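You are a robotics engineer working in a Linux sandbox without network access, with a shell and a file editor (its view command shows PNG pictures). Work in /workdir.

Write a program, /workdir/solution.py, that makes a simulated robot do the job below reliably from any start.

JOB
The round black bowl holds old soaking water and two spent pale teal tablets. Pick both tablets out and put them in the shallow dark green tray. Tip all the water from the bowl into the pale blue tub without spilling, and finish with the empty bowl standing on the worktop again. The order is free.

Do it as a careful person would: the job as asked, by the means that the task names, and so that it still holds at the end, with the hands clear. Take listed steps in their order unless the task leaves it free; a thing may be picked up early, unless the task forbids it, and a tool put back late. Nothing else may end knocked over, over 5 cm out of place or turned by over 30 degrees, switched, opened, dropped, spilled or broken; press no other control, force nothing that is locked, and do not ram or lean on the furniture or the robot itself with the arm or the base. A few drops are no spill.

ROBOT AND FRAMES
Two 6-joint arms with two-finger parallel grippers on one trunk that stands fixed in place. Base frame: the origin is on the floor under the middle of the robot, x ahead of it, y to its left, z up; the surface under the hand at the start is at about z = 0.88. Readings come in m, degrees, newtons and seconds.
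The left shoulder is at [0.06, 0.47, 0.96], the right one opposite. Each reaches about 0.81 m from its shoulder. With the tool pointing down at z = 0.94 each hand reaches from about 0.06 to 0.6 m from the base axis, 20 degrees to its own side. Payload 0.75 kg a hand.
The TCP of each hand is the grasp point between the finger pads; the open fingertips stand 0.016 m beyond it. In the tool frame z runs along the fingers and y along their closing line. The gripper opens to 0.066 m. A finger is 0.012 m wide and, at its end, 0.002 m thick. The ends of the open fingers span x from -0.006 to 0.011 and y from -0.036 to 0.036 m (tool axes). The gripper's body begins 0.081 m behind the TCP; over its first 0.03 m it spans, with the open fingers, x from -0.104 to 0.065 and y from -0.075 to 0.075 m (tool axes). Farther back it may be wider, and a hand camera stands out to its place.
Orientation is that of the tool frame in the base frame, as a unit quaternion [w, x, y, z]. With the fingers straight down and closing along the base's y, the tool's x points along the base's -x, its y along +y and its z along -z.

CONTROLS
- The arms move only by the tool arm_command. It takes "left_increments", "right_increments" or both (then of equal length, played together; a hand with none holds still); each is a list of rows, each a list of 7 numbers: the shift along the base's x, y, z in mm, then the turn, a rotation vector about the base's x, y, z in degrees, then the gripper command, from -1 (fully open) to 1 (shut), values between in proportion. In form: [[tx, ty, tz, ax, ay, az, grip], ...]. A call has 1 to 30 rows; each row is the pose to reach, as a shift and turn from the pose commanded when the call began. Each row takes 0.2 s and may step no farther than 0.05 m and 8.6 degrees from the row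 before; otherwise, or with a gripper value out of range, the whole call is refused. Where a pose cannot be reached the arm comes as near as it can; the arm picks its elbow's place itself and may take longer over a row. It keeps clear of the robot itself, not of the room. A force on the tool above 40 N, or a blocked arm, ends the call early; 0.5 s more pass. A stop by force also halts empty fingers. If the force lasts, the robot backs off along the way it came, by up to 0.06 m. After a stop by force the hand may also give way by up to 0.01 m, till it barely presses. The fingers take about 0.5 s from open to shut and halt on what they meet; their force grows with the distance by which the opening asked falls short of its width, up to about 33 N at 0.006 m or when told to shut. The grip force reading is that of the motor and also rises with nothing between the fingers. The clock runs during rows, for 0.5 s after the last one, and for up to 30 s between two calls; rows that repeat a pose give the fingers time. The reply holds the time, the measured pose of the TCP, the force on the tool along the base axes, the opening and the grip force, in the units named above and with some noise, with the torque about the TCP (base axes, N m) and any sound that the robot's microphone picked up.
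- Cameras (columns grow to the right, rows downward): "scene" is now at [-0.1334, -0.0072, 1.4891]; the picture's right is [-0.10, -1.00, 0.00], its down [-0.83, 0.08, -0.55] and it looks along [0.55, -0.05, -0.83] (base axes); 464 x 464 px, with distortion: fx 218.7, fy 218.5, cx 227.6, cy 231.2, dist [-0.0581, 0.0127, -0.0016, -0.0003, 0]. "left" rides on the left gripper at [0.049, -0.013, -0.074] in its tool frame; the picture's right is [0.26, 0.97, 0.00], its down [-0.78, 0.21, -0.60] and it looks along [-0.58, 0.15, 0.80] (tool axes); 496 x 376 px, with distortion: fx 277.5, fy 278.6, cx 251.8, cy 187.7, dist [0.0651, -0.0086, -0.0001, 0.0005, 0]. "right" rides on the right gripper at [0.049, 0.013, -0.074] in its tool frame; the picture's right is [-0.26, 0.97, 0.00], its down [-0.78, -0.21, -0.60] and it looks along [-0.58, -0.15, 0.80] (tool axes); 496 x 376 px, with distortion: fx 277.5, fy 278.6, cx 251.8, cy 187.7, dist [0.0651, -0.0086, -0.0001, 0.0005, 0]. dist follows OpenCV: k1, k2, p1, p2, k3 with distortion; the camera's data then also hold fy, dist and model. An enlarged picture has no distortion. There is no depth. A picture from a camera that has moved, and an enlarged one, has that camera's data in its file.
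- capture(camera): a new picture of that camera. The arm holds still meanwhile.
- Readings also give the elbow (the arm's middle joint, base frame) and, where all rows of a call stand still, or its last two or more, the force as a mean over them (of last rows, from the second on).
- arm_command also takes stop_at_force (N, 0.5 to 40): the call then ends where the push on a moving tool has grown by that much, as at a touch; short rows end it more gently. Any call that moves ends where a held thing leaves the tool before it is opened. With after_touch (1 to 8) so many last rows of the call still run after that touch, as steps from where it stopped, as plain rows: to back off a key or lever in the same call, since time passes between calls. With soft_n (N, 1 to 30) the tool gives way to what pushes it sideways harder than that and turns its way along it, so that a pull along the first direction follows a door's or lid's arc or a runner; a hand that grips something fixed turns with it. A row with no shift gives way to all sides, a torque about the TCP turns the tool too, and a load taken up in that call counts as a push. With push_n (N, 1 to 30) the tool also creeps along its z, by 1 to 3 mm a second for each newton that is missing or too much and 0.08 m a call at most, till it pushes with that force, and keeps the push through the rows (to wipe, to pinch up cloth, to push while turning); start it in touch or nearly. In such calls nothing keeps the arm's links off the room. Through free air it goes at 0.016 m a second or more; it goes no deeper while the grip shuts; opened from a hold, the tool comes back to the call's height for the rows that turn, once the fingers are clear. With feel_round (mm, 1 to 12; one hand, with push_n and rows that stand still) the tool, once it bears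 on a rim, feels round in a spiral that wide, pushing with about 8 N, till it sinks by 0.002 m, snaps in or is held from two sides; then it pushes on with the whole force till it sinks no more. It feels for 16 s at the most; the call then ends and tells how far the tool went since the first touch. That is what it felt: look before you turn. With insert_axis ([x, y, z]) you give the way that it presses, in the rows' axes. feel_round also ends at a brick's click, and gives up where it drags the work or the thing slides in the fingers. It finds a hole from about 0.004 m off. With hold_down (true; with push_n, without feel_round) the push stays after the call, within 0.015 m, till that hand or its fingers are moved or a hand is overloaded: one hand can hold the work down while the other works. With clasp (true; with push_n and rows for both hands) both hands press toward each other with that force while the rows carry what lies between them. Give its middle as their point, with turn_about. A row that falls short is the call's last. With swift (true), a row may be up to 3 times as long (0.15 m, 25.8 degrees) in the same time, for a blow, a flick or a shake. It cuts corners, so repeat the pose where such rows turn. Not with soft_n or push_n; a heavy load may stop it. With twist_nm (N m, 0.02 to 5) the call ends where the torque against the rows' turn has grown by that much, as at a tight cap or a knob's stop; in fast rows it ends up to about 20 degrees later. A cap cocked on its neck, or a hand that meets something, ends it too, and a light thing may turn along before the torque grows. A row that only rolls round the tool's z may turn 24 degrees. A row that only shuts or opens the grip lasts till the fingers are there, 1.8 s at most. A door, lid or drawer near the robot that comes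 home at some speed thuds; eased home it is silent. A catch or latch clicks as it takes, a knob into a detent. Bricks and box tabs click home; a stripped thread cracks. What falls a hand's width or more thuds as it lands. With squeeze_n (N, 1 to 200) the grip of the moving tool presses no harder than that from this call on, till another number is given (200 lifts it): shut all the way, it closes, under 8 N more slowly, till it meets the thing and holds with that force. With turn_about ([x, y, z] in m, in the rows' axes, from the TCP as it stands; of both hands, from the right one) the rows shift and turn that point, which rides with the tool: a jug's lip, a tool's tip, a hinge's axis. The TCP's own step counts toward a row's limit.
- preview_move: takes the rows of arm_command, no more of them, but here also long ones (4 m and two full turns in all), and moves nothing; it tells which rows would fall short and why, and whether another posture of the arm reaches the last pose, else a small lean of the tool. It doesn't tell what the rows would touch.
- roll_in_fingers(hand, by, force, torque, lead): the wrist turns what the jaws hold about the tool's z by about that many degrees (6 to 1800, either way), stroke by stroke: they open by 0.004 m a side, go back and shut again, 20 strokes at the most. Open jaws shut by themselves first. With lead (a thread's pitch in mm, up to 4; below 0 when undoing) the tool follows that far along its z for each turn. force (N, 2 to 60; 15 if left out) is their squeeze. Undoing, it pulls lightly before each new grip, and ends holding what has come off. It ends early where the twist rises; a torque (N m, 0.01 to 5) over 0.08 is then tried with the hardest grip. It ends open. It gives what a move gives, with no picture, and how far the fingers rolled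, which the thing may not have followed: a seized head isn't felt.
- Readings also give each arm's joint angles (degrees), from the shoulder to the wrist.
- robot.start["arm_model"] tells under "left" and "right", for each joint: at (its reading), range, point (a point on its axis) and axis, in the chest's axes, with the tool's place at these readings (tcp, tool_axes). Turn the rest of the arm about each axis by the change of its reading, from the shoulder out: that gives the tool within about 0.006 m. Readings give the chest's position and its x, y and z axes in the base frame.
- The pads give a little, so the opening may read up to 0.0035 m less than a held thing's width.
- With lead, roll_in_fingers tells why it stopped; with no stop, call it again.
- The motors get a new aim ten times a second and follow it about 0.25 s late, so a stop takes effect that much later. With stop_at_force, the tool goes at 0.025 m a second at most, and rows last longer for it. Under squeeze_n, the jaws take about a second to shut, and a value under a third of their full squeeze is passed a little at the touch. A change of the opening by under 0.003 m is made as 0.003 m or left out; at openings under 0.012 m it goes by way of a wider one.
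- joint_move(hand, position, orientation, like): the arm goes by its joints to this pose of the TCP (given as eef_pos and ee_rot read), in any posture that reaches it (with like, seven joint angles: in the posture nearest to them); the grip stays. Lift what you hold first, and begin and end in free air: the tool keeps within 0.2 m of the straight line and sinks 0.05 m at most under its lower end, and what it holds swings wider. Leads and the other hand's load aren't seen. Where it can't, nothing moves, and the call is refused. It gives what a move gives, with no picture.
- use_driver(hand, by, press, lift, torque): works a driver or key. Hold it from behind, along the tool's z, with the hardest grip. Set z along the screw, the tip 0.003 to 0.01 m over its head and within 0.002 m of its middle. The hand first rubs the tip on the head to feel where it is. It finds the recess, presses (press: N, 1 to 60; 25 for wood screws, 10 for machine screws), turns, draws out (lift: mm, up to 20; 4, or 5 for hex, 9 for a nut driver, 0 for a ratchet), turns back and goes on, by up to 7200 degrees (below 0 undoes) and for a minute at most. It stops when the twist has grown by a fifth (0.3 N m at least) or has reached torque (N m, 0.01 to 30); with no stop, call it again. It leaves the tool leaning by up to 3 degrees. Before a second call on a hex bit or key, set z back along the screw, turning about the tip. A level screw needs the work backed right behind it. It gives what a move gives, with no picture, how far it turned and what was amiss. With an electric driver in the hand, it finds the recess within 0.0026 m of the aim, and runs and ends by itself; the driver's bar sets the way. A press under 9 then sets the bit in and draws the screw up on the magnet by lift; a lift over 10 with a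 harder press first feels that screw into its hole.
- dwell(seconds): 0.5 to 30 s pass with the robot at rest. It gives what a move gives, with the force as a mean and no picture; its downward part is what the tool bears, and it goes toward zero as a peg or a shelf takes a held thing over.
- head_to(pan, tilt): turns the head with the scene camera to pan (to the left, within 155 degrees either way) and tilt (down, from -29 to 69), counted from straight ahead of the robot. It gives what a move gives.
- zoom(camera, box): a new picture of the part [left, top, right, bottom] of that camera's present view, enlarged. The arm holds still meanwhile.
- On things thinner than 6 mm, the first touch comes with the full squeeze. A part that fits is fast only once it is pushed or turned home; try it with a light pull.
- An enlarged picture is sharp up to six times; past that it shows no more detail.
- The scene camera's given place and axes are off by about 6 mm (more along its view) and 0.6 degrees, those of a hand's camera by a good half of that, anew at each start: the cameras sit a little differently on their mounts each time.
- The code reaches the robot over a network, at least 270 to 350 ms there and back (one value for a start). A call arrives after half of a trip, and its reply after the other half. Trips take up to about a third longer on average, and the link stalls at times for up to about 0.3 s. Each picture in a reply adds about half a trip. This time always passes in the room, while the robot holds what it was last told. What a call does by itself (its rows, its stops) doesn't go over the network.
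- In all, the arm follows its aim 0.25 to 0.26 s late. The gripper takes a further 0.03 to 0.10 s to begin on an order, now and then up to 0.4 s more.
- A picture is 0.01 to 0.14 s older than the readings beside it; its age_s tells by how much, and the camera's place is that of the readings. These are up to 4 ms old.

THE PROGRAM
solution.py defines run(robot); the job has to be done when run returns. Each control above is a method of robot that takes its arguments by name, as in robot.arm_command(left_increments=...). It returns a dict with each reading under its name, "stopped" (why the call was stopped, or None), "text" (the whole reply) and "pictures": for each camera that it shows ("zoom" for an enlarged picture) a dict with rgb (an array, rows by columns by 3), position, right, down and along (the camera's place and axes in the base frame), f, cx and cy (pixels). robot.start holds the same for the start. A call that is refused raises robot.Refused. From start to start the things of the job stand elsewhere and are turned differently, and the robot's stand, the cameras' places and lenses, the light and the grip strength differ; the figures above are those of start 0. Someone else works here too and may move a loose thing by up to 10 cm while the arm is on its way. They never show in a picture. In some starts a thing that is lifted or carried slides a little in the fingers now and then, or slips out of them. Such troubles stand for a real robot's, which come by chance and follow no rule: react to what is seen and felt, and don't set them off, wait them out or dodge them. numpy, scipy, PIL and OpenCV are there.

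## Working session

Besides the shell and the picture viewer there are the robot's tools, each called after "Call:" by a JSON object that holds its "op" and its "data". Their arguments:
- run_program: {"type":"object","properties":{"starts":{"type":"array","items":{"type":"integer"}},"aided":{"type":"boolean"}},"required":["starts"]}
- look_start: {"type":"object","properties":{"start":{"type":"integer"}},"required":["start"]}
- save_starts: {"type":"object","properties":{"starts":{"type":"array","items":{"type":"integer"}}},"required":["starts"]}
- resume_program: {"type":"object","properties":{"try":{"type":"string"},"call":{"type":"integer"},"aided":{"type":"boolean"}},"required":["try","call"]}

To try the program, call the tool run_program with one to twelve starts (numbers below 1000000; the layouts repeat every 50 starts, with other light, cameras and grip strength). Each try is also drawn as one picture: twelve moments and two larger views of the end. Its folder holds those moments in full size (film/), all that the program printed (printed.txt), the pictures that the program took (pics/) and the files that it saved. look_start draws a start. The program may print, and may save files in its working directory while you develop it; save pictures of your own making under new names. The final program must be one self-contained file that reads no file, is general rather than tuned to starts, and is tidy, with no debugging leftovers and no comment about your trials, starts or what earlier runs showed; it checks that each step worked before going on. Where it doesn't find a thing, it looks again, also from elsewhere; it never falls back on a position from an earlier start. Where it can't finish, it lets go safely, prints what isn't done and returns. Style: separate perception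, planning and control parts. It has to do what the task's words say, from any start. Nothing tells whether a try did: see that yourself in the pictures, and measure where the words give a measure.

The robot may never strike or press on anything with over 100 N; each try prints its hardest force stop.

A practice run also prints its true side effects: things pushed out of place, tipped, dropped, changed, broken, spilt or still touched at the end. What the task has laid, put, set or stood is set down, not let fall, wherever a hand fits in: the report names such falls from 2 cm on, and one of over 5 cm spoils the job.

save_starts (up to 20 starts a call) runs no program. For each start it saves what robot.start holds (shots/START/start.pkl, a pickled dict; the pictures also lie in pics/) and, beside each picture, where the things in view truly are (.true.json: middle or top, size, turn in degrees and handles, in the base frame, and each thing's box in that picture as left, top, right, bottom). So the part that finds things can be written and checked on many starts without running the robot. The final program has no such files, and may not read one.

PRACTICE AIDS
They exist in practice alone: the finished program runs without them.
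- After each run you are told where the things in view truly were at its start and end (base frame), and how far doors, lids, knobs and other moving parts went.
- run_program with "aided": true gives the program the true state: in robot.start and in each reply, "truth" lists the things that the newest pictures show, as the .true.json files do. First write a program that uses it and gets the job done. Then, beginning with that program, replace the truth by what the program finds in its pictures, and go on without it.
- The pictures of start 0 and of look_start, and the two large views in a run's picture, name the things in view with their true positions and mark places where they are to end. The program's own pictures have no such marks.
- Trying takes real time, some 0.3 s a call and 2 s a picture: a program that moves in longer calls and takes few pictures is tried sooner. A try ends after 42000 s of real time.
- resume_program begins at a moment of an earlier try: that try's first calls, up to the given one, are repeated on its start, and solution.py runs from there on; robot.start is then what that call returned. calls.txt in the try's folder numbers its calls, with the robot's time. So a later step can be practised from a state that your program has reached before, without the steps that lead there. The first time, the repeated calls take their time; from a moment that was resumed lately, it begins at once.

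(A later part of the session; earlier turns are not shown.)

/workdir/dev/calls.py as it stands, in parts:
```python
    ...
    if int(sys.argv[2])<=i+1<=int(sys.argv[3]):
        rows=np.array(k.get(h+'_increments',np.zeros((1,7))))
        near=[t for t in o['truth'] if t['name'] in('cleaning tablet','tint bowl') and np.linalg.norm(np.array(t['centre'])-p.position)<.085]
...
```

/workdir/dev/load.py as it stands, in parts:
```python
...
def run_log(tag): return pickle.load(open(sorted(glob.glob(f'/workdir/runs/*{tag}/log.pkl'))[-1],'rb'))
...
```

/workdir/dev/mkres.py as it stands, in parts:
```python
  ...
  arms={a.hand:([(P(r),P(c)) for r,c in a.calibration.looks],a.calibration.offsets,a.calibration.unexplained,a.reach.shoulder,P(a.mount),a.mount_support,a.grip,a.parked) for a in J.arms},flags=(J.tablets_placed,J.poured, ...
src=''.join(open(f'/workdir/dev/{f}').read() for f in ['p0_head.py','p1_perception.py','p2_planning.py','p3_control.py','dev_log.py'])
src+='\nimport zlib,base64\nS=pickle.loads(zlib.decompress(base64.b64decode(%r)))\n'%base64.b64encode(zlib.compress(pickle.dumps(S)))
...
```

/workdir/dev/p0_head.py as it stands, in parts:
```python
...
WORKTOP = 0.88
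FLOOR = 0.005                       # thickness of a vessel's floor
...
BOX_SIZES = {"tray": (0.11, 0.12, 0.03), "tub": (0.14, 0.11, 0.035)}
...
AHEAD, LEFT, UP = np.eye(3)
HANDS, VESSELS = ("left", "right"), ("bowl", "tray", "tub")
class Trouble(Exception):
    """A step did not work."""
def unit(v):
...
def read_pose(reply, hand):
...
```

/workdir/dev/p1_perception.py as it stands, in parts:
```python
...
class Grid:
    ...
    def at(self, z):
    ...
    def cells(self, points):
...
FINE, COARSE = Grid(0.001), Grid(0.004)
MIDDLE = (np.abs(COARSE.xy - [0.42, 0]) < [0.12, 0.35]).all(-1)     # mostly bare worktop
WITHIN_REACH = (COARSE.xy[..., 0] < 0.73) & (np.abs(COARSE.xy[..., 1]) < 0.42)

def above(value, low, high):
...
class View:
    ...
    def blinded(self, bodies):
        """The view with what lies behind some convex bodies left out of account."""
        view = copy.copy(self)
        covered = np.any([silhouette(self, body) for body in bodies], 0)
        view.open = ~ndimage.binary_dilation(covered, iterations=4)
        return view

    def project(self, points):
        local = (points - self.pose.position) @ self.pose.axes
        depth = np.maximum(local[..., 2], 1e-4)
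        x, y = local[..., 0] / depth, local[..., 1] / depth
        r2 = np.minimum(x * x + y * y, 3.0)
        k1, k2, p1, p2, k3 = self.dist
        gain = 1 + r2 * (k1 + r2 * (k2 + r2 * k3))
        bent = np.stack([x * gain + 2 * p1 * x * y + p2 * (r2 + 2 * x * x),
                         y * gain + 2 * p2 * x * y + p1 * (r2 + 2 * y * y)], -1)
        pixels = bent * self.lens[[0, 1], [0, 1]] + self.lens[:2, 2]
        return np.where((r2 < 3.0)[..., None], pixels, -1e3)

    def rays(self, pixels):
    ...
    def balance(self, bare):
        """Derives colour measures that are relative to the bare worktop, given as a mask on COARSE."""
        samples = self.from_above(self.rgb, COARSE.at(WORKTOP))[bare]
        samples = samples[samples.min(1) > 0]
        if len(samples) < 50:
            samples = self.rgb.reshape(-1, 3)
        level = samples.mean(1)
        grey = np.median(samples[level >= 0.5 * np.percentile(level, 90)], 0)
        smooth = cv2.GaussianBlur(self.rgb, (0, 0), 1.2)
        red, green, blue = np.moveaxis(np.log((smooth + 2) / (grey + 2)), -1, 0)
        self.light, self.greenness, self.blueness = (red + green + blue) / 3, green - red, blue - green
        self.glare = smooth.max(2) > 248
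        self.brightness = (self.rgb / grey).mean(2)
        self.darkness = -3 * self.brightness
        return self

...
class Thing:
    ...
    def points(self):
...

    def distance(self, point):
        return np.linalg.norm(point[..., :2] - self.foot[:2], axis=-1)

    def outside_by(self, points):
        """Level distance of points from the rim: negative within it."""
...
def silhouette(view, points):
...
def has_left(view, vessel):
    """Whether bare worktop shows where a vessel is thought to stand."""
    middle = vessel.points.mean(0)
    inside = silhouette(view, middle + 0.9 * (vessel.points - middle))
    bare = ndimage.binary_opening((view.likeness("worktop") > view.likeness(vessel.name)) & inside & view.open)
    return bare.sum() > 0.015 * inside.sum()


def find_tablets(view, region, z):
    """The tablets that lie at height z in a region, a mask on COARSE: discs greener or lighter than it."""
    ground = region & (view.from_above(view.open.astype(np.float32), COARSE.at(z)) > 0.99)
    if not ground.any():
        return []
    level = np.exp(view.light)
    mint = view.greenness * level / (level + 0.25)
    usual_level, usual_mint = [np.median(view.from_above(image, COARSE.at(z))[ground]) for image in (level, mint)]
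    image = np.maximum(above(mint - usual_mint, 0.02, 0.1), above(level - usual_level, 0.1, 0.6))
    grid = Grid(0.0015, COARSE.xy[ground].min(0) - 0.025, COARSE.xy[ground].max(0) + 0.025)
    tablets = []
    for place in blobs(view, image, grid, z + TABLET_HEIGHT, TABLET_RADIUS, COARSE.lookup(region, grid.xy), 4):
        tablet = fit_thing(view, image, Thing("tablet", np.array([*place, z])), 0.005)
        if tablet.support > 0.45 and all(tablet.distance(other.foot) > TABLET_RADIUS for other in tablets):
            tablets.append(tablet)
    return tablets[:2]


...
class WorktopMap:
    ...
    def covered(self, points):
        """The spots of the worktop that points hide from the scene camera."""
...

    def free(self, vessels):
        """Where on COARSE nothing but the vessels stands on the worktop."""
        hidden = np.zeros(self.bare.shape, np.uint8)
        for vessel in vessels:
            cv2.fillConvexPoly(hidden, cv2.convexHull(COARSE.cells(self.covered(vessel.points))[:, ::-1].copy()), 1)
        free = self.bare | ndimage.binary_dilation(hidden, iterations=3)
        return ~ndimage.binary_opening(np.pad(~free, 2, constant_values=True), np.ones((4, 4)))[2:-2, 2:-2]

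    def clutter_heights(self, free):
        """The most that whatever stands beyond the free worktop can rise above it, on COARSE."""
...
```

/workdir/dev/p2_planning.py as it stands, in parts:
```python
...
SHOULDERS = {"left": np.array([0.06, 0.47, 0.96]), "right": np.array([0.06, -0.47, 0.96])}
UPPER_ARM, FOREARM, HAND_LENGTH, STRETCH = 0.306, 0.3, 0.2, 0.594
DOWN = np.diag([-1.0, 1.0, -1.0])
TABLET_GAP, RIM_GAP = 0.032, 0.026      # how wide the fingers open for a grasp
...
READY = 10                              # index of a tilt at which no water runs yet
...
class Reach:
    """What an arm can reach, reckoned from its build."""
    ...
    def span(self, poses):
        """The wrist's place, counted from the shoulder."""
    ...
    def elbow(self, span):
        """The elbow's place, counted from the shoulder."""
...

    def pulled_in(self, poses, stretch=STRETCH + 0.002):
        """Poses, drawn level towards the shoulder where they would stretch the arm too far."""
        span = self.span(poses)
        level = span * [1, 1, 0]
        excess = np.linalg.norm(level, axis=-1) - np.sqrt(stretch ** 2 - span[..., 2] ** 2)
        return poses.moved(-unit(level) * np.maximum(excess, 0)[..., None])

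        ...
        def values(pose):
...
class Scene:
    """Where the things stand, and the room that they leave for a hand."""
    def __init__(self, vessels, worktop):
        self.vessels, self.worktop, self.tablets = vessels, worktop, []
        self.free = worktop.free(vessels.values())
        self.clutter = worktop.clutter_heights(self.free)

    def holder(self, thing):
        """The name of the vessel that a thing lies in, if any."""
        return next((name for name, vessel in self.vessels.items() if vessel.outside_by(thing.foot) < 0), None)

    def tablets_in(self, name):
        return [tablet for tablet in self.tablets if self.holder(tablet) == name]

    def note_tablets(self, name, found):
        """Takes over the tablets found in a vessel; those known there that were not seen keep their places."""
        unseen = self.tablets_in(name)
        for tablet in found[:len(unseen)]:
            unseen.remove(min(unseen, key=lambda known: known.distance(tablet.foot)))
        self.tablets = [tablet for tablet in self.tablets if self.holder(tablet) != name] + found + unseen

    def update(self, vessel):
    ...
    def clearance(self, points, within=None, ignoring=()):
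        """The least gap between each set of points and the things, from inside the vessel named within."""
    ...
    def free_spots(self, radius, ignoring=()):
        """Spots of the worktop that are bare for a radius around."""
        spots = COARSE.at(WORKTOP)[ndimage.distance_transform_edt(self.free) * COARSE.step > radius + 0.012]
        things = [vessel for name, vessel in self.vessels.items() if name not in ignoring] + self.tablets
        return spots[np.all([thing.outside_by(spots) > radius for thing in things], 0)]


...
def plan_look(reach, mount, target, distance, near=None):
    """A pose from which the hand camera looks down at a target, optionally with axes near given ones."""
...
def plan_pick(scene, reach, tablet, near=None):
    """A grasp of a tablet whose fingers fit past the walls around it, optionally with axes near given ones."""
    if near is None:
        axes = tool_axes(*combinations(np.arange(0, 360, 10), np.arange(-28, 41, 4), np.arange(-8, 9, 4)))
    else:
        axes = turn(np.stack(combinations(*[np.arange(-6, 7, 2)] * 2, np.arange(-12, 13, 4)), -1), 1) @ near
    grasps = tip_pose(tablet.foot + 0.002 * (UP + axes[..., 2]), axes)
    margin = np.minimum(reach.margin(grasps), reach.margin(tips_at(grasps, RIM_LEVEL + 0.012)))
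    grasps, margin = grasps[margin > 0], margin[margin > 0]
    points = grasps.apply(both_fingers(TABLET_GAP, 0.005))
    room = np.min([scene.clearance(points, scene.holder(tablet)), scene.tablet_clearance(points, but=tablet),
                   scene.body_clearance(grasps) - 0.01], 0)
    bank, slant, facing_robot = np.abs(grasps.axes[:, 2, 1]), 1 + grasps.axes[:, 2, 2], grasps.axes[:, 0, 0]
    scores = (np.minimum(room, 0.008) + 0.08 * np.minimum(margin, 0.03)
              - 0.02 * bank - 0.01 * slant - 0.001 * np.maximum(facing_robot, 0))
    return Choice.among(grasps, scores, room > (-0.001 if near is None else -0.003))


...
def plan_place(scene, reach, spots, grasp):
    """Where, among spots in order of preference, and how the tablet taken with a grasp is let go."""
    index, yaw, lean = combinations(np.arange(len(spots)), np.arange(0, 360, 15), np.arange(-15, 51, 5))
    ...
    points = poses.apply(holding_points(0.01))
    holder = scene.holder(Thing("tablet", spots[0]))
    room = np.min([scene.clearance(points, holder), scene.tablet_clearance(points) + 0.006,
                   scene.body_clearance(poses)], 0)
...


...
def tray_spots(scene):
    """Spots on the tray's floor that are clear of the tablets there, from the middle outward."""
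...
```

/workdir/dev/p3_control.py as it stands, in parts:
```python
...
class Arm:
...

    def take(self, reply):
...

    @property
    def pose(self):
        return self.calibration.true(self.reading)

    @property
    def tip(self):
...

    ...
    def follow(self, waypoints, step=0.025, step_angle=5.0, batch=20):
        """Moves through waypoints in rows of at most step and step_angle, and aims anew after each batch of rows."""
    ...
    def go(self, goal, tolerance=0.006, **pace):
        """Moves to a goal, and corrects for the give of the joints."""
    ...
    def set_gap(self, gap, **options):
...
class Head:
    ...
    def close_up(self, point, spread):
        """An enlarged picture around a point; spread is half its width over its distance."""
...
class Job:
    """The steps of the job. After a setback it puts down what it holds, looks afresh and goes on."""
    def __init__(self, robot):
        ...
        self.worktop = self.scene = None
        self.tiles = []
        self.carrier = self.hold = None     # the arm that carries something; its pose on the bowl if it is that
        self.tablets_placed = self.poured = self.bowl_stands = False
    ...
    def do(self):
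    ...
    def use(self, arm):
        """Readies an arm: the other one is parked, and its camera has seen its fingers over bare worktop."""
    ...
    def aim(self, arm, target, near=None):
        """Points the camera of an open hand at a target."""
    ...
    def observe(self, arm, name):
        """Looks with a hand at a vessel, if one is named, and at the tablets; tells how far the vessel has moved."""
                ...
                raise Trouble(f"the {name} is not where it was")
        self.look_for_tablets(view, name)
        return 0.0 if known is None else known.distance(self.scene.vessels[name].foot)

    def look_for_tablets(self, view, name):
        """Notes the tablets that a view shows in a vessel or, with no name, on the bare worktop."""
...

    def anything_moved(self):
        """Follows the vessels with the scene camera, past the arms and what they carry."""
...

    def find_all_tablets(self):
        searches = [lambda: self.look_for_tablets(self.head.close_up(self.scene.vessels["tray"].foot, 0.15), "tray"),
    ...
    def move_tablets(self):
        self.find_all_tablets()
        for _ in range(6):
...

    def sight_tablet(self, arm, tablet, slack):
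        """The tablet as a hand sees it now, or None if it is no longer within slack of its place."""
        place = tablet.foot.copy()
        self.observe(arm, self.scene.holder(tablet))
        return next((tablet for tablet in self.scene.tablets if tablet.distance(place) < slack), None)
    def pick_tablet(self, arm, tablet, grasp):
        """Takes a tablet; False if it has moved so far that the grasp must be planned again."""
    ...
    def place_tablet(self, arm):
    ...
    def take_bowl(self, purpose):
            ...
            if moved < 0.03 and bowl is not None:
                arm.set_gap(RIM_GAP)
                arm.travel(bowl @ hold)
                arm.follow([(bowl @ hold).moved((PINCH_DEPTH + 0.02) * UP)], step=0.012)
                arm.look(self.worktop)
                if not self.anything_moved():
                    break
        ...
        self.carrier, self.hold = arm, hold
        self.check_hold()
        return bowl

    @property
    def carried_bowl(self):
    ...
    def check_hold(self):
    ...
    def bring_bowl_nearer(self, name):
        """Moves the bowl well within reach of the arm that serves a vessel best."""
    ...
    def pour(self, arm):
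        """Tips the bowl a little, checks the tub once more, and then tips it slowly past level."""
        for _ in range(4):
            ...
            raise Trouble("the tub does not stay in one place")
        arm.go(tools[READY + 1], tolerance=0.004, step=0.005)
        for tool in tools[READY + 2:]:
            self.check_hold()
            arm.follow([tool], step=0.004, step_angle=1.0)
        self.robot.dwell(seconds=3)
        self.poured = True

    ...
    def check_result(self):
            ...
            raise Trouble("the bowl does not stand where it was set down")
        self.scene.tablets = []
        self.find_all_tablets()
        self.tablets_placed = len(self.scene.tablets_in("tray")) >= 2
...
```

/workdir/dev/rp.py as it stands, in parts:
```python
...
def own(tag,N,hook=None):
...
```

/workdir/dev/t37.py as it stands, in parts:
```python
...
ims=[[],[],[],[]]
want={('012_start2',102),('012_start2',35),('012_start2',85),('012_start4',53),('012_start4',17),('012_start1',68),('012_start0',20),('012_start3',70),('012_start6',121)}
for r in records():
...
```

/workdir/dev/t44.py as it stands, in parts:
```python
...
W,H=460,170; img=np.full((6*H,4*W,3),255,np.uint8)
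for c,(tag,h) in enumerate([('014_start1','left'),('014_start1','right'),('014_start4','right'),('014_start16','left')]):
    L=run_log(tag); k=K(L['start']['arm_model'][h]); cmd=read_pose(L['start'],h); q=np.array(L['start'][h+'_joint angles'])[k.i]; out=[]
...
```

```bash
cd /workdir/dev; python calls.py 017_start7 100 108 left | cut -c1-170; python tr.py 017_start7 105 140 | cut -c1-300; cat t47.py | head -40; cat t31.py | head -30
```

```text
100 t156.6 3 cmd [14 -5  1 -2 -2  8] miss [-1  1 -2] at [506  69 944] gap 21.9 F [-10  10   0] blet[511  60 926] t40  
101 t157.8 2 cmd [ 8 -3  1 -1 -1  4] miss [ 0  0 -1] at [514  66 944] gap 21.9 F [-12  13  -1] blet[520  57 928] t42  
102 capture
103 zoom
104 t160.7 2 cmd [ 0 -1 -8 -1  0  1] miss [ 3 -2  6] at [517  62 942] gap 21.9 F [ 3 -2  6] blet[522  53 926] t43 blet[493  79 887] t0  
105 t161.9 2 cmd [-3  2 -8  1  1  0] miss [-1  0 -1] at [513  65 933] gap 21.9 F [ 4 -2  6] blet[519  55 917] t42 blet[493  79 887] t0  
106 t163.8 2 cmd [ 1  0 -8  0  0  0] miss [-2 -1  0] at [512  64 925] gap 0.0 F [-6  7 -3] blet[529  47 887] t0 blet[493  79 887] t0 stopped in row 2 (left hand): the hel
107 t165.6 4 cmd [0 0 0 0 0 0] miss [0 0 0] at [512  64 925] gap 26.0 F [-4  4 -1] blet[529  47 887] t0 blet[493  79 887] t0  
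108 t167.8 7 cmd [-1 -2 68  0  0 -1] miss [  2  -1 -17] at [513  62 976] gap 26.0 F [-1  1 -9]   
105 arm_ tab(519 55 917 t42) | 106 arm_ tab(529 47 887) | 
from load import *
for f in DS:
    L=pickle.load(open(f'../runs/005_start{f}/log.pkl','rb')); T={t['name']:t for t in L['truth']}
    o=[]; v=View(L['all']).balance(MIDDLE); V={n:find_vessel(v,n) for n in VESSELS}
    M=WorktopMap([View(p).balance(MIDDLE) for p in L['tiles']]); S=Scene(V,M); b=V['bowl']
    S.tablets=[Thing('tablet',b.foot+UP*FLOOR+k*.016*heading(T['tint bowl']['yaw'])) for k in (1,-1)]
    t0=time.time()
    for t in S.tablets:
        best=None
        for h in HANDS:
            R=Reach(h); g=plan_pick(S,R,t)
            if g.pose is None: continue
            p=plan_place(S,R,tray_spots(S),g.pose)
            if p.pose is not None and (best is None or g.score>best[0].score): best=g,p,R,h
        if best is None: o.append('NO PICK'); continue
        g,p,R,h=best; r=tablet_route(S,R,tips_at(g.pose,RIM_LEVEL+.01),p.pose); tips=r.apply(TIP[None])[:,0]; ov=V['tray'].outside_by(tips)<0
        o.append('%s %.1f l%.0f>%.0f n%d m%.0f over tray %s'%(h[0],g.score*1000,lean_of(g.pose),lean_of(p.pose),len(tips),R.margin(r).min()*1000,((tips[ov,2][[0,ov.sum()//2,-1]]-WORKTOP)*1000).round().astype(int)))
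    t1=time.time(); S.tablets=[]
    class A: 
        def __init__(s,h): s.reach=Reach(h); s.hand=h
    def sp(r,h):
        p=plan_pour(S,r,h); return Choice(p.pose and p.pose[0],p.score)
    J=Job.__new__(Job); J.scene=S; J.arms=[A(h) for h in HANDS]; plan=J.plan_hold(sp)
    if plan:
        a,h,b=plan; P=plan_pour(S,a.reach,h,bearing(b.axes[:,0])).pose; lips=P.apply(ring(BOWL_RADIUS,BOWL_HEIGHT))[...,2].min(-1)
        r=bowl_route(a.reach,h,b,P[0]); rr=righting_route(a.reach,h,P[-1]); back=bowl_route(a.reach,h,rr[-1]@h.inverse(),b)
        o.append('%s lean %.0f rel%.0f lip %.0f route n%d m%.0f right m%.0f back n%d m%.0f'%(a.hand,lean_of(h),(bearing(P.axes[-1][:,2])-V['tub'].yaw+90)%180-90,(lips[FLOWING].mean()-.885)*1000,len(r.position),a.reach.margin(r).min()*1000,a.reach.margin(rr).min()*1000,len(back.position),a.reach.margin(back).min()*1000))
    print(f,*o,'%.1f %.1f'%(t1-t0,time.time()-t1),sep=' | ')
from load import *
P=tipping_paths()
for i in range(7):
    lip=P[i].apply(LIP[None])[:,0]; print(i*15,(lip[0,:2]*1000).round(),((lip[16::2,2]-FLOOR)*1000).round().astype(int))
class W:
    eye=np.array([-.13,0,1.49]); covered=WorktopMap.covered
    def free(s,v): return np.ones(COARSE.xy.shape[:2],bool)
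    def clutter_heights(s,f): return np.zeros(f.shape)
for x,y in [(.29,-.08),(.29,-.21),(.39,-.14),(.49,-.08),(.49,-.21),(.39,0),(.55,-.12),(.39,-.3)]:
    o=[]
    for yaw in range(0,180,15):
        S=Scene({'tub':Thing('tub',np.array([x,y,WORKTOP]),yaw)},W())
        r=[]
        for h in HANDS:
            c=max([plan_pour(S,Reach(h),pinch(*p)) for p in PINCHES],key=lambda c:c.score)
            r.append('--' if c.pose is None else '%d'%((c.pose.apply(LIP[None]*0+ring(BOWL_RADIUS,BOWL_HEIGHT))[...,2].min(-1)[FLOWING].mean()-.885)*1000))
        o.append('/'.join(r))
    print(x,y,*o,flush=True)
```

```bash
cd /workdir/dev; mkdir -p bak17; cp p?_*.py bak17/; python - <<'E'
def sub(f,a,b):
    s=open(f).read(); assert s.count(a)==1,(f,a,s.count(a)); open(f,'w').write(s.replace(a,b))
f='p1_perception.py'
sub(f,'''        depth = np.maximum(local[..., 2], 1e-4)
        x, y = local[..., 0] / depth, local[..., 1] / depth
        r2 = np.minimum(x * x + y * y, 3.0)
''','''        flat = local[..., :2] / np.maximum(local[..., 2:], 0.05 * np.linalg.norm(local, axis=-1, keepdims=True))
        beyond = np.maximum(np.linalg.norm(flat, axis=-1, keepdims=True) / 1.7, 1)     # where the lens model ends
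        x, y = np.moveaxis(flat / beyond, -1, 0)
        r2 = x * x + y * y
''')
sub(f,'''        pixels = bent * self.lens[[0, 1], [0, 1]] + self.lens[:2, 2]
        return np.where((r2 < 3.0)[..., None], pixels, -1e3)
''','''        return bent * beyond * self.lens[[0, 1], [0, 1]] + self.lens[:2, 2]
''')
sub(f,"view.open = ~ndimage.binary_dilation(covered, iterations=4)","view.open = self.open & ~ndimage.binary_dilation(covered, iterations=4)")
sub(f,'''    def free(self, vessels):
        """Where on COARSE nothing but the vessels stands on the worktop."""
        hidden = np.zeros(self.bare.shape, np.uint8)
        for vessel in vessels:
            cv2.fillConvexPoly(hidden, cv2.convexHull(COARSE.cells(self.covered(vessel.points))[:, ::-1].copy()), 1)
''','''    def free(self, things):
        """Where on COARSE nothing but some known things stands on the worktop."""
        hidden = np.zeros(self.bare.shape, np.uint8)
        for thing in things:
            cv2.fillConvexPoly(hidden, cv2.convexHull(COARSE.cells(self.covered(thing.points))[:, ::-1].copy()), 1)
''')
f='p2_planning.py'
sub(f,"0.306, 0.3, 0.2, 0.594","0.306, 0.3, 0.2, 0.586")
sub(f,'''        self.vessels, self.worktop, self.tablets = vessels, worktop, []
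        self.free = worktop.free(vessels.values())
        self.clutter = worktop.clutter_heights(self.free)

    def holder(self, thing):
        """The name of the vessel that a thing lies in, if any."""
        return next((name for name, vessel in self.vessels.items() if vessel.outside_by(thing.foot) < 0), None)

    def tablets_in(self, name):
        return [tablet for tablet in self.tablets if self.holder(tablet) == name]
''','''        self.vessels, self.worktop, self.tablets, self.accounted = vessels, worktop, [], []
        self.account_for(vessels.values())

    def account_for(self, things):
        """Leaves some things that stand on the map out of the clutter."""
        self.accounted += things
        self.free = self.worktop.free(self.accounted)
        self.clutter = self.worktop.clutter_heights(self.free)

    def holder(self, point):
        """The name of the vessel that a point lies in or over, if any."""
        return next((name for name, vessel in self.vessels.items() if vessel.outside_by(point) < -0.005), None)

    def tablets_in(self, name):
        return [tablet for tablet in self.tablets if self.holder(tablet.foot) == name]
''')
sub(f,"if self.holder(tablet) != name] + found + unseen\n","if self.holder(tablet.foot) != name] + found + unseen\n        if name is None:\n            self.account_for(found)\n")
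sub(f,'''        things = [vessel for name, vessel in self.vessels.items() if name not in ignoring] + self.tablets
        return spots[np.all([thing.outside_by(spots) > radius for thing in things], 0)]
''','''        gaps = [vessel.outside_by(spots) for name, vessel in self.vessels.items() if name not in ignoring]
        return spots[np.min(gaps + [tablet.outside_by(spots) - 0.03 for tablet in self.tablets_in(None)], 0) > radius]
''')
sub(f,"scene.clearance(points, scene.holder(tablet))","scene.clearance(points, scene.holder(tablet.foot))")
sub(f,'''    holder = scene.holder(Thing("tablet", spots[0]))
    room = np.min([scene.clearance(points, holder), scene''','''    room = np.min([scene.clearance(points, scene.holder(spots[0])), scene''')
f='p3_control.py'
sub(f,'''        self.tiles = []
''','''        self.tiles, self.releases = [], []  # close-ups of the worktop; where things left a hand out of turn
''')
sub(f,'''        self.look_for_tablets(view, name)
        return 0.0''','''        self.scene.note_tablets(name, self.tablets_seen(view, name))
        return 0.0''')
s=open(f).read()
a=s.index("    def look_for_tablets"); b=s.index("    def anything_moved")
s=s[:a]+'''    def tablets_seen(self, view, name, least_support=0.7):
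        """The tablets that a view shows in a vessel or, with no name, on the worktop, where they need more support."""
        if name is None:
            view = view.blinded([vessel.points for vessel in self.scene.vessels.values()])
            found = find_tablets(view, ndimage.binary_dilation(self.scene.free, iterations=5), WORKTOP)
            found = [tablet for tablet in found if tablet.support > least_support]
        else:
            found = find_tablets(view, self.scene.vessels[name].outside_by(COARSE.at(WORKTOP)) < -0.01, WORKTOP + FLOOR)
        return [tablet for tablet in found if self.scene.holder(tablet.foot) == name]

    def inspect(self, place):
        """Looks from above into the vessel at a place, or at the worktop there, with the hand that can do it best."""
        name = self.scene.holder(place)

        def target():
            return np.r_[place[:2], WORKTOP + 0.015] if name is None else self.scene.vessels[name].middle

        def fitness(arm):
            return (plan_look(arm.reach, arm.mount, target(), self.distance).score
                    - 20 * np.linalg.norm(target() - arm.reach.shoulder) - 10 * arm.parked)

        arm = max(self.arms, key=fitness)
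        for _ in range(3 if np.isfinite(fitness(arm)) else 0):
            self.aim(self.use(arm), target())
            if self.observe(arm, name) < 0.03:
                break

'''+s[b:]
a=s.index("    def find_all_tablets"); b=s.index("    def sight_tablet")
s=s[:a]+'''    def likely_places(self):
        """Where tablets may lie, the likeliest first; last come the spots that the vessels hide from the scene camera."""
        vessels = self.scene.vessels
        yield from self.releases[-1:]
        yield vessels["bowl"].foot
        for tile in self.tiles:
            yield from (tablet.foot for tablet in self.tablets_seen(tile, None, 0.5) if tablet.foot[0] < 0.62)
        yield from (vessels[name].foot for name in BOX_SIZES)
        for vessel in list(vessels.values()):
            yield vessel.foot + 0.09 * unit((vessel.foot - self.worktop.eye) * [1, 1, 0])

    def find_all_tablets(self):
        self.scene.tablets = self.tablets_seen(self.head.close_up(self.scene.vessels["tray"].foot, 0.15), "tray")
        for place in self.likely_places():
            if len(self.scene.tablets) >= 2:
                break
            self.inspect(place)

    def move_tablets(self):
        """Takes to the tray all tablets that can be found and reached."""
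        self.find_all_tablets()
        if len(self.scene.tablets) < 2 and self.setbacks < 2:
            raise Trouble("a tablet is nowhere to be seen")
        for _ in range(8):
            waiting = [tablet for tablet in self.scene.tablets if self.scene.holder(tablet.foot) != "tray"]
            options = [(arm, tablet, plan_pick(self.scene, arm.reach, tablet)) for arm in self.arms for tablet in waiting]
            options = [(arm, tablet, pick) for arm, tablet, pick in options if pick.pose is not None
                       and plan_place(self.scene, arm.reach, tray_spots(self.scene), pick.pose).pose is not None]
            if options:
                arm, tablet, pick = max(options, key=lambda option: option[2].score + 0.002 * (not option[0].parked))
                if self.pick_tablet(self.use(arm), tablet, pick.pose):
                    self.place_tablet(arm)
            elif any(self.scene.vessels["bowl"].outside_by(tablet.foot) < 0.03 for tablet in waiting):
                self.bring_bowl_nearer("tray")
                self.inspect(self.scene.vessels["bowl"].foot)
            else:
                self.tablets_placed = len(self.scene.tablets_in("tray")) >= 2
                return
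        raise Trouble("the tablets did not get into the tray")

'''+s[b:]
open(f,'w').write(s)
sub(f,"self.observe(arm, self.scene.holder(tablet))","self.observe(arm, self.scene.holder(place))")
sub(f,'''        """Tips the bowl a little, checks the tub once more, and then tips it slowly past level."""''','''        """Tips the bowl a little, checks the tub once more, and then tips it past level in a smooth sweep."""''')
sub(f,'''        for tool in tools[READY + 2:]:
            self.check_hold()
            arm.follow([tool], step=0.004, step_angle=1.0)
        self.robot.dwell(seconds=3)
''','''        self.check_hold()
        arm.follow(tools[READY + 2::2], step_angle=6.5, batch=5)
        self.robot.dwell(seconds=3)
''')
sub(f,'''        self.scene.tablets = []
        self.find_all_tablets()''','''        self.find_all_tablets()''')
sub(f,'''            arm.set_gap(RIM_GAP)
        self.carrier = self.hold = None
        for arm in self.arms:''','''            arm.set_gap(RIM_GAP)
        if arm:
            self.releases.append(arm.tip)
        self.carrier = self.hold = None
        for arm in self.arms:''')
sub('p1_perception.py','''    def distance(self, point):''','''    @property
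    def middle(self):
        return self.foot + 0.5 * self.height * UP

    def distance(self, point):''')
sub('p1_perception.py','''    middle = vessel.points.mean(0)
    inside = silhouette(view, middle + 0.9 * (vessel.points - middle))''','''    inside = silhouette(view, vessel.middle + 0.9 * (vessel.points - vessel.middle))''')
s=open('t47.py').read()
s=s.replace("    print(f,*o","        T=P@h; e=a.reach.elbow(a.reach.span(T)); el=np.arctan2(e[:,2],(e*unit(a.reach.span(T)*[1,1,0])).sum(-1))*np.linalg.norm((T.position-a.reach.shoulder)[:,:2],axis=1).mean()*1000; o.append('sh %s'%(el[[10,11,14,17,20,23,26,30,34]]-el[11]).round().astype(int))\n    print(f,*o")
open('t47.py','w').write(s)
E
grep -n "holder(" p2_planning.py p3_control.py | grep -v "foot\|place\|spots\[0\]\|def "; python t47.py | sed 's/over tray //g' | cut -c1-230
```

```text
1 | l 2.9 l16>25 n23 m36 [45 45 46] | l 3.1 l-8>25 n24 m32 [44 45 46] | right lean -30 rel0 lip 26 route n61 m5 right m34 back n61 m7 | sh [ -8   0  43  82 114 137 153 160 168] | 0.8 1.8
4 | l 2.9 l-8>45 n37 m8 [47 47 48] | l 2.6 l16>50 n37 m11 [48 48 48] | 0.5 0.8
6 | r 3.4 l16>50 n26 m6 [47 50 48] | r 0.1 l-4>50 n27 m2 [47 48 48] | right lean -0 rel-0 lip 26 route n21 m14 right m24 back n21 m14 | sh [-17   0  50  89 117 132 134 120  77] | 1.3 1.4
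9 | l 3.1 l16>35 n31 m31 [46 47 47] | l 3.1 l-8>30 n30 m21 [45 46 46] | right lean 30 rel0 lip 26 route n19 m30 right m26 back n19 m30 | sh [  19    0  -30  -66 -106 -150 -196 -256 -317] | 0.6 1.6
15 | l 1.7 l16>5 n26 m15 [43 43 43] | l 1.9 l-8>-0 n26 m21 [43 42 42] | right lean -20 rel-0 lip 26 route n36 m10 right m26 back n36 m10 | sh [-11   0  39  70  93 106 109 100  68] | 2.1 1.8
18 | l 3.1 l-8>-15 n25 m20 [45 46 46] | l 2.9 l16>20 n32 m31 [45 45 45] | right lean -30 rel0 lip 26 route n27 m17 right m45 back n27 m17 | sh [  10    0   -6  -19  -38  -62  -89 -126 -168] | 1.0 1.5
53 | l 3.1 l-8>25 n23 m32 [44 45 46] | l 3.1 l-8>-15 n23 m11 [45 46 46] | right lean -10 rel0 lip 26 route n33 m14 right m24 back n33 m16 | sh [-15   0  50  92 123 143 151 144 135] | 1.0 1.6
58 | l 3.4 l16>-5 n23 m30 [42 42 43] | l 3.2 l16>20 n23 m45 [45 45 45] | right lean -30 rel0 lip 26 route n33 m13 right m22 back n33 m14 | sh [-15   0  43  79 107 125 134 134 112] | 1.5 1.4
61 | l 3.1 l-8>30 n36 m37 [45 45 46] | l 2.9 l16>30 n32 m33 [46 46 46] | right lean -30 rel0 lip 26 route n27 m11 right m64 back n27 m11 | sh [  5   0   8  10   4  -9 -28 -58 -97] | 0.8 1.5
64 | l 3.1 l-8>40 n33 m6 [45 47 47] | l 3.4 l16>45 n33 m4 [47 47 48] | right lean -30 rel0 lip 26 route n23 m19 right m42 back n23 m18 | sh [  0   0  22  39  48  49  42  22 -14] | 0.6 1.5
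```

```bash
cd /workdir/dev; python - <<'E'
from load import *
edges=[.5,.55,.56,.57,.58,.585,.59,.595,.61]
print(edges)
for tag in ['012_start2','012_start4','012_start6','014_start1','014_start2','014_start3','014_start4','014_start7','017_start1','017_start2','017_start3','017_start4','017_start7']:
    L=run_log(tag); D=[]; st=[]
    for n,k,o in L['log']:
        for h in HANDS:
            if h+'_increments' in k:
                s=np.linalg.norm(Reach(h).span(read_pose(o,h))); D.append((s,np.linalg.norm(o[h+'_force'])))
                if o['stopped'] and 'force' in o['stopped']: st.append(round(s,3))
    D=np.array(D); print(tag,[int(D[(D[:,0]>a)&(D[:,0]<=b),1].max(initial=0)) for a,b in zip(edges,edges[1:])],'stops',st)
E
```

```text
[0.5, 0.55, 0.56, 0.57, 0.58, 0.585, 0.59, 0.595, 0.61]
012_start2 [23, 24, 29, 31, 34, 0, 0, 30] stops []
012_start4 [27, 27, 24, 33, 7, 35, 26, 40] stops []
012_start6 [27, 30, 31, 30, 26, 33, 32, 35] stops []
014_start1 [26, 28, 29, 24, 28, 36, 36, 38] stops []
014_start2 [27, 23, 29, 31, 34, 35, 27, 33] stops []
014_start3 [28, 28, 32, 35, 35, 32, 34, 33] stops []
014_start4 [29, 30, 32, 33, 30, 29, 33, 38] stops [np.float64(0.592)]
014_start7 [25, 27, 33, 36, 32, 34, 34, 33] stops []
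017_start1 [25, 27, 30, 29, 29, 21, 0, 0] stops []
017_start2 [26, 31, 27, 35, 29, 32, 0, 11] stops []
017_start3 [27, 29, 29, 30, 30, 32, 0, 0] stops []
017_start4 [26, 27, 27, 29, 30, 0, 21, 34] stops [np.float64(0.595)]
017_start7 [26, 19, 34, 35, 27, 35, 0, 0] stops []
```

```bash
cd /workdir/dev; python - <<'E'
def sub(f,a,b):
    s=open(f).read(); assert s.count(a)==1,(f,a,s.count(a)); open(f,'w').write(s.replace(a,b))
sub('p3_control.py','''        arm.go(tools[READY + 1], tolerance=0.004, step=0.005)
        self.check_hold()
        arm.follow(tools[READY + 2::2], step_angle=6.5, batch=5)
''','''        arm.go(tools[READY + 1], tolerance=0.004, step=0.005)
        arm.follow(tools[READY + 2:READY + 5], step_angle=3.5, batch=1)
        self.check_hold()
        arm.follow(tools[READY + 6::2], step_angle=6.5, batch=7)
''')
sub('p2_planning.py',"0.306, 0.3, 0.2, 0.586","0.306, 0.3, 0.2, 0.588")
sub('p2_planning.py',"stretch=STRETCH + 0.002","stretch=STRETCH + 0.001")
E
cat > t51.py <<'E'
# worktop tablet finder on all tiles and hand views of runs
from load import *
from rp import own
for tag in sys.argv[1:]:
    V=[]
    def hook(G):
        f=G['Arm'].look
        def w(s,m):
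            v=f(s,m); J=G['J']; V.append((len(G['LOG'].log),'hand',v,{n:Thing(n,t.foot.copy(),t.yaw) for n,t in J.scene.vessels.items()},J.worktop,J.hold is not None or s.grip==1)); return v
        G['Arm'].look=w
        g=G['Job'].survey
        def u(s):
            g(s)
            for t in s.tiles: V.append((len(G['LOG'].log),'tile',t,{n:Thing(n,t.foot.copy(),t.yaw) for n,t in s.scene.vessels.items()},s.worktop,False))
        G['Job'].survey=u
    J0,G,L=own(tag,9999,hook); out=[]; cache={}
    for n,kind,v,ves,W,busy in V:
        if busy: continue
        v.__class__=View; W.__class__=WorktopMap
        if id(W) not in cache: cache[id(W)]=Scene(ves,W)
        J=Job.__new__(Job); J.scene=cache[id(W)]; J.scene.vessels=ves
        true=[np.array(t['centre']) for k in range(max(0,n-30),n) for t in L['log'][k][2]['truth'] if t['name']=='cleaning tablet' and t['centre'][2]<.8855]
        for t in J.tablets_seen(v,None,0):
            m=silhouette(v,t.points); ringm=ndimage.binary_dilation(m,iterations=8)&~ndimage.binary_dilation(m,iterations=3); m=ndimage.binary_erosion(m,iterations=2)
            ok=any(t.distance(p)<.025 for p in true)
            out.append('%d%s%s(%.0f %.0f s%.2f g%.2f b%.2f l%.2f)'%(n,kind[0],'TRUE' if ok else '',*t.foot[:2]*1000,t.support,*[np.median(a[m]) for a in (v.greenness,v.blueness,v.light)]))
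    print(tag,len(V),*out,flush=True)
E
python t51.py 017_start16 017_start4 017_start1 017_start2 017_start7 017_start3
```

```text
017_start16 24 9t(738 -96 s0.46 g0.13 b-0.01 l-0.00) 9t(530 198 s0.74 g0.01 b0.00 l0.31) 9t(589 199 s0.76 g0.00 b-0.01 l0.22) 9t(737 -96 s0.57 g0.13 b-0.02 l-0.03) 9t(550 -418 s0.52 g0.15 b0.31 l-0.96) 12h(531 276 s0.64 g0.01 b0.01 l0.42) 12h(588 276 s0.53 g0.01 b0.01 l0.35) 16h(731 -89 s0.88 g0.10 b-0.01 l-0.57) 16h(699 2 s0.59 g0.08 b0.02 l-0.81) 19h(598 -299 s0.75 g-0.16 b-0.03 l0.33) 19h(534 197 s0.55 g-0.01 b-0.00 l0.22) 63h(539 -413 s0.65 g0.18 b0.35 l-0.96) 63h(703 -241 s0.56 g0.22 b0.02 l-0.57) 139t(739 -89 s0.46 g0.13 b-0.01 l0.06) 139tTRUE(365 271 s0.68 g0.16 b0.05 l0.50) 139t(530 198 s0.71 g0.00 b0.00 l0.32) 139t(737 -96 s0.57 g0.13 b-0.01 l0.08) 139t(550 -418 s0.52 g0.16 b0.32 l-0.86) 142hTRUE(369 273 s0.77 g0.16 b0.05 l0.24) 150t(739 -89 s0.46 g0.13 b-0.01 l0.05) 150tTRUE(365 271 s0.65 g0.16 b0.05 l0.50) 150t(530 198 s0.71 g0.01 b0.00 l0.33) 150t(737 -96 s0.57 g0.14 b-0.01 l0.08) 150t(550 -418 s0.48 g0.16 b0.32 l-0.85) 153hTRUE(368 271 s0.64 g0.16 b0.05 l0.23) 161tTRUE(366 273 s0.67 g0.16 b0.05 l0.50) 161t(534 199 s0.70 g0.01 b-0.00 l0.29) 161t(812 -259 s0.67 g0.38 b0.32 l-0.46) 161t(550 -417 s0.46 g0.17 b0.33 l-0.87) 164hTRUE(368 273 s0.68 g0.16 b0.05 l0.23)
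017_start4 22 9t(627 201 s0.69 g-0.01 b-0.01 l0.22) 9t(688 -250 s0.58 g0.08 b-0.05 l-0.07) 9t(628 201 s0.62 g0.00 b-0.00 l0.34) 9t(621 230 s0.48 g0.00 b-0.00 l0.34) 9t(638 -412 s0.52 g0.17 b0.31 l-1.02) 9t(639 -514 s0.69 g0.20 b0.36 l-0.81) 12h(629 198 s0.60 g0.01 b-0.00 l0.39) 12h(629 279 s0.52 g0.00 b-0.00 l0.35) 16h(628 200 s0.54 g0.01 b-0.00 l0.35) 16h(686 200 s0.58 g0.01 b-0.00 l0.29) 79t(626 201 s0.69 g-0.00 b-0.01 l0.30) 79t(688 -249 s0.58 g0.08 b-0.05 l0.00) 79t(628 201 s0.62 g0.00 b-0.00 l0.34) 79t(622 234 s0.52 g0.00 b-0.01 l0.35) 79t(642 -412 s0.61 g0.18 b0.32 l-0.87) 79t(640 -515 s0.62 g0.20 b0.36 l-0.68) 82h(629 197 s0.60 g-0.01 b-0.01 l0.22) 84h(629 200 s0.59 g0.01 b-0.00 l0.34) 84h(685 200 s0.65 g0.01 b-0.00 l0.32) 87h(626 281 s0.64 g0.02 b-0.00 l0.44) 87h(627 255 s0.58 g0.02 b0.00 l0.42) 122t(627 201 s0.72 g-0.00 b-0.01 l0.29) 122t(688 -249 s0.54 g0.08 b-0.06 l-0.01) 122t(628 201 s0.62 g0.00 b-0.01 l0.34) 122t(685 201 s0.56 g0.00 b-0.01 l0.26) 122t(642 -412 s0.61 g0.17 b0.32 l-0.87) 122t(638 -517 s0.59 g0.20 b0.36 l-0.68) 133t(626 202 s0.68 g-0.01 b-0.01 l0.28) 133t(827 -92 s0.52 g0.13 b-0.01 l-0.00) 133t(626 201 s0.64 g0.00 b-0.01 l0.33) 133t(683 202 s0.62 g0.00 b-0.01 l0.25) 133t(636 -411 s0.53 g0.17 b0.31 l-0.93) 133t(813 -254 s0.53 g0.18 b0.02 l0.28) 136h(628 199 s0.70 g-0.00 b-0.01 l0.29)
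017_start1 17 9t(739 -100 s0.52 g0.13 b-0.02 l0.02) 9t(534 196 s0.69 g0.00 b0.00 l0.24) 9t(590 196 s0.67 g0.00 b-0.00 l0.19) 9t(552 -424 s0.62 g0.17 b0.32 l-0.98) 12h(532 274 s0.69 g0.01 b0.01 l0.38) 12h(589 274 s0.51 g0.01 b0.01 l0.32) 65h(741 -93 s0.50 g0.13 b-0.01 l-0.12) 69h(739 -96 s0.45 g0.13 b-0.01 l-0.04) 69h(739 -131 s0.57 g0.05 b-0.00 l-0.15) 117h(740 -154 s0.59 g0.13 b-0.02 l-0.07) 120h(548 -95 s0.50 g-0.17 b-0.01 l0.37)
017_start2 17 9t(770 -49 s0.50 g0.13 b-0.02 l-0.06) 9t(568 242 s0.60 g0.00 b0.00 l0.21) 12h(563 277 s0.64 g0.02 b0.01 l0.37) 12h(622 242 s0.59 g0.01 b0.00 l0.34) 62h(805 -158 s0.50 g0.12 b-0.01 l0.26) 64h(740 -199 s0.70 g0.19 b0.02 l-0.39) 64h(770 -121 s0.65 g0.12 b-0.00 l-0.06) 67h(767 -42 s0.50 g0.12 b-0.01 l-0.32) 108h(738 -196 s0.63 g0.21 b0.03 l-0.44) 108h(771 -42 s0.45 g0.13 b-0.01 l-0.21) 111h(639 -191 s0.68 g0.11 b-0.05 l0.09) 111h(632 -233 s0.52 g-0.16 b-0.03 l0.30) 113h(561 245 s0.92 g0.01 b0.00 l0.27)
017_start7 19 9t(802 -270 s0.56 g0.26 b0.20 l-0.15) 9t(718 -99 s0.46 g0.13 b-0.01 l0.03) 9t(510 186 s0.72 g0.00 b-0.01 l0.30) 9t(759 183 s0.52 g0.10 b-0.02 l-0.06) 9t(802 -270 s0.54 g0.28 b0.22 l-0.20) 9t(537 -430 s0.52 g0.17 b0.31 l-0.95) 12h(511 263 s0.72 g0.00 b-0.00 l0.36) 12h(567 263 s0.53 g-0.00 b-0.00 l0.28) 17h(504 378 s0.78 g-0.05 b0.03 l0.34) 20h(239 381 s0.63 g0.03 b0.04 l0.45) 62h(807 194 s0.72 g0.08 b-0.03 l-0.14) 62h(750 172 s0.60 g0.08 b-0.02 l0.05) 65h(226 -234 s0.69 g-0.01 b-0.08 l0.26) 68h(238 -181 s0.53 g-0.01 b-0.03 l0.18) 118t(802 -269 s0.56 g0.27 b0.21 l-0.09) 118t(719 -99 s0.46 g0.13 b-0.01 l0.06) 118t(511 187 s0.69 g0.00 b-0.00 l0.32) 118t(808 178 s0.46 g0.10 b-0.02 l-0.25) 118t(802 -269 s0.54 g0.27 b0.23 l-0.10) 118t(540 -430 s0.55 g0.18 b0.33 l-0.80) 121h(719 -142 s0.67 g0.13 b-0.00 l-0.01) 121h(538 -505 s0.46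 g0.18 b0.34 l-0.84)
017_start3 17 9t(806 -247 s0.56 g0.30 b0.23 l-0.18) 9t(763 202 s0.52 g0.10 b-0.02 l-0.07) 9t(520 206 s0.66 g-0.00 b-0.00 l0.23) 9t(807 -247 s0.56 g0.27 b0.24 l-0.21) 9t(542 -408 s0.59 g0.19 b0.33 l-1.01) 12h(517 284 s0.72 g0.00 b0.00 l0.43) 12h(574 285 s0.49 g0.00 b-0.00 l0.32) 120h(693 -234 s0.57 g0.20 b0.03 l-0.31)
```

```bash
cd /workdir/dev; python - <<'E'
def sub(f,a,b):
    s=open(f).read(); assert s.count(a)==1,(f,a,s.count(a)); open(f,'w').write(s.replace(a,b))
f='p1_perception.py'
sub(f,'''a mask on COARSE: discs greener or lighter than it."""''','''a mask on COARSE.

    They show as discs that are greener than their ground or, in a vessel, lighter.
    """''')
sub(f,'''    image = np.maximum(above(mint - usual_mint, 0.02, 0.1), above(level - usual_level, 0.1, 0.6))
''','''    image = above(mint - usual_mint, 0.02, 0.1)
    if z > WORKTOP:
        image = np.maximum(image, above(level - usual_level, 0.1, 0.6))
    else:
        image = image * above(view.light, -0.45, -0.15) * above(view.blueness, 0.2, 0.12)
''')
f='p3_control.py'
sub(f,'''            found = find_tablets(view, ndimage.binary_dilation(self.scene.free, iterations=5), WORKTOP)
''','''            found = find_tablets(view, ndimage.binary_dilation(self.scene.free, iterations=5) & NEAR, WORKTOP)
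''')
sub(f,"self.tablets_seen(tile, None, 0.5) if tablet.foot[0] < 0.62)","self.tablets_seen(tile, None, 0.5))")
sub('p1_perception.py','''WITHIN_REACH = (''','''NEAR = (COARSE.xy[..., 0] < 0.66) & (np.abs(COARSE.xy[..., 1]) < 0.42)
WITHIN_REACH = (''')
E
python t51.py 017_start16 017_start4 017_start1 017_start2 017_start7 017_start3
```

```text
017_start16 24 9t(594 -248 s0.47 g0.04 b-0.04 l-0.12) 139tTRUE(365 271 s0.65 g0.16 b0.05 l0.50) 142hTRUE(369 273 s0.88 g0.16 b0.05 l0.24) 150tTRUE(365 271 s0.65 g0.16 b0.05 l0.50) 153hTRUE(369 273 s0.80 g0.16 b0.05 l0.23) 161tTRUE(366 273 s0.67 g0.16 b0.05 l0.50) 164hTRUE(370 275 s0.79 g0.16 b0.05 l0.23)
017_start4 22
017_start1 17
017_start2 17 64h(634 -242 s0.72 g0.07 b-0.04 l0.03) 111h(640 -191 s0.68 g0.11 b-0.05 l0.09)
017_start7 19
017_start3 17 9t(583 -238 s0.50 g0.06 b-0.06 l-0.09)
```

```bash
cd /workdir/dev; python - <<'E'
def sub(f,a,b):
    s=open(f).read(); assert s.count(a)==1,(f,a,s.count(a)); open(f,'w').write(s.replace(a,b))
sub('p1_perception.py',"above(view.blueness, 0.2, 0.12)","above(np.abs(view.blueness - 0.06), 0.1, 0.07)")
sub('p3_control.py',"least_support=0.7","least_support=0.6")
E
python t51.py 017_start16 017_start2 017_start3 | cut -c1-300; python t47.py | sed 's/over tray //g' | cut -c1-150 | sed -n 2,3p; echo 'def go(J): J.do()' > s_do.py; python mkres.py 017_start4 111 s_do.py | cut -c1-40
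```

```text
017_start16 24 139tTRUE(365 271 s0.65 g0.16 b0.05 l0.50) 142hTRUE(369 273 s0.88 g0.16 b0.05 l0.24) 150tTRUE(365 271 s0.65 g0.16 b0.05 l0.50) 153hTRUE(369 273 s0.80 g0.16 b0.05 l0.23) 161tTRUE(366 273 s0.67 g0.16 b0.05 l0.50) 164hTRUE(370 275 s0.79 g0.16 b0.05 l0.23)
017_start2 17
017_start3 17
4 | l 2.9 l-8>45 n37 m10 [47 47 48] | l 2.6 l16>50 n37 m13 [48 48 48] | 0.5 0.8
6 | r 3.4 l16>50 n26 m7 [47 50 48] | r 0.3 l-4>50 n27 m4 [47 48 48] | right lean -0 rel-0 lip 26 route n21 m16 right m26 back n21 m16 | sh [-17   0  5
2874093 left {'bowl': (array([0.39841061
```

Call:
{"op": "resume_program", "data": {"try": "017_start4", "call": 111, "aided": true}}

```text
start 4: the program ran to its end; ended at 375 s after 130 calls; force stops 1, the hardest at 40 N; side effects: none; picture: runs/024_start4/film.png
truly, at the start (base frame, m): cleaning tablet middle [0.382, 0.163, 0.888], turned -155.0 degrees; spent battery tray middle [0.639, 0.063, 0.895], turned 175.0 degrees; cleaning tablet middle [0.41, 0.177, 0.888], turned -155.0 degrees; tint bowl middle [0.396, 0.17, 0.91], turned -155.0 degrees; detergent tablet tub middle [0.489, -0.125, 0.897], turned -136.0 degrees; brush cup middle [0.498, -0.58, 0.928], turned 0.0 degrees; powder brush middle [0.47, -0.7, 0.888], turned 0.0 degrees; powder brush middle [0.47, -0.735, 0.888], turned 0.0 degrees; comb middle [0.633, -0.5, 0.883], turned -90.0 degrees; nail lamp start button middle [0.643, 0.365, 0.968], slid to -0.0 (shut 0.0, open 0.003); press-on nail holder middle [0.628, 0.23, 0.894], turned -90.0 degrees; heated hair brush switch middle [0.648, -0.321, 0.916], slid to -0.0 (shut 0.0, open 0.013)
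truly, at the end (base frame, m): cleaning tablet middle [0.657, 0.053, 0.887], turned 163.0 degrees; spent battery tray middle [0.639, 0.063, 0.895], turned 175.0 degrees; cleaning tablet middle [0.448, 0.27, 0.884], turned -111.0 degrees; tint bowl middle [0.392, 0.173, 0.91], turned -155.0 degrees; detergent tablet tub middle [0.489, -0.125, 0.897], turned -136.0 degrees; brush cup middle [0.498, -0.58, 0.928], turned 0.0 degrees; powder brush middle [0.47, -0.7, 0.888], turned 0.0 degrees; powder brush middle [0.47, -0.735, 0.888], turned 0.0 degrees; nail polish cap middle [0.646, 0.565, 0.936], turned -63.0 degrees; comb middle [0.633, -0.5, 0.883], turned -90.0 degrees; nail polish bottle middle [0.646, 0.565, 0.905], turned -63.0 degrees; nail polish cap middle [0.658, 0.61, 0.936], turned -72.0 degrees; nail lamp middle [0.673, 0.41, 0.922], turned -90.0 degrees
truly, parts that move: nail lamp start button slides from 0 (shut) to 3 (open) mm: -0 at the start, -0 to -0 on the way, -0 at the end; heated hair brush switch slides from 0 (shut) to 13 (open) mm: -0 at the start, -0 to -0 on the way, -0 at the end; powder compact lid turns from 0 (shut) to 125 (open) degrees: -0 at the start, -0 to -0 on the way, -0 at the end; make-up mirror switch slides from 0 (shut) to 13 (open) mm: 0 at the start, 0 to 0 on the way, 0 at the end; left vanity bench cupboard door turns from 0 (shut) to 94 (open) degrees: 0 at the start, 0 to 0 on the way, 0 at the end; make-up mirror head turns from 0 (shut) to 30 (open) degrees: 0 at the start, 0 to 0 on the way, 0 at the end; scrub disc turns from 0 (shut) to 360 (open) degrees: -0 at the start, -0 to -0 on the way, -0 at the end; brush washer start button slides from 0 (shut) to 3 (open) mm: -0 at the start, -0 to -0 on the way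, -0 at the end
Setback: the tray is not where it was
Setback: the fingers missed the tablet
Not done: putting both tablets in the tray; emptying the bowl into the tub; standing the empty bowl on the worktop
```

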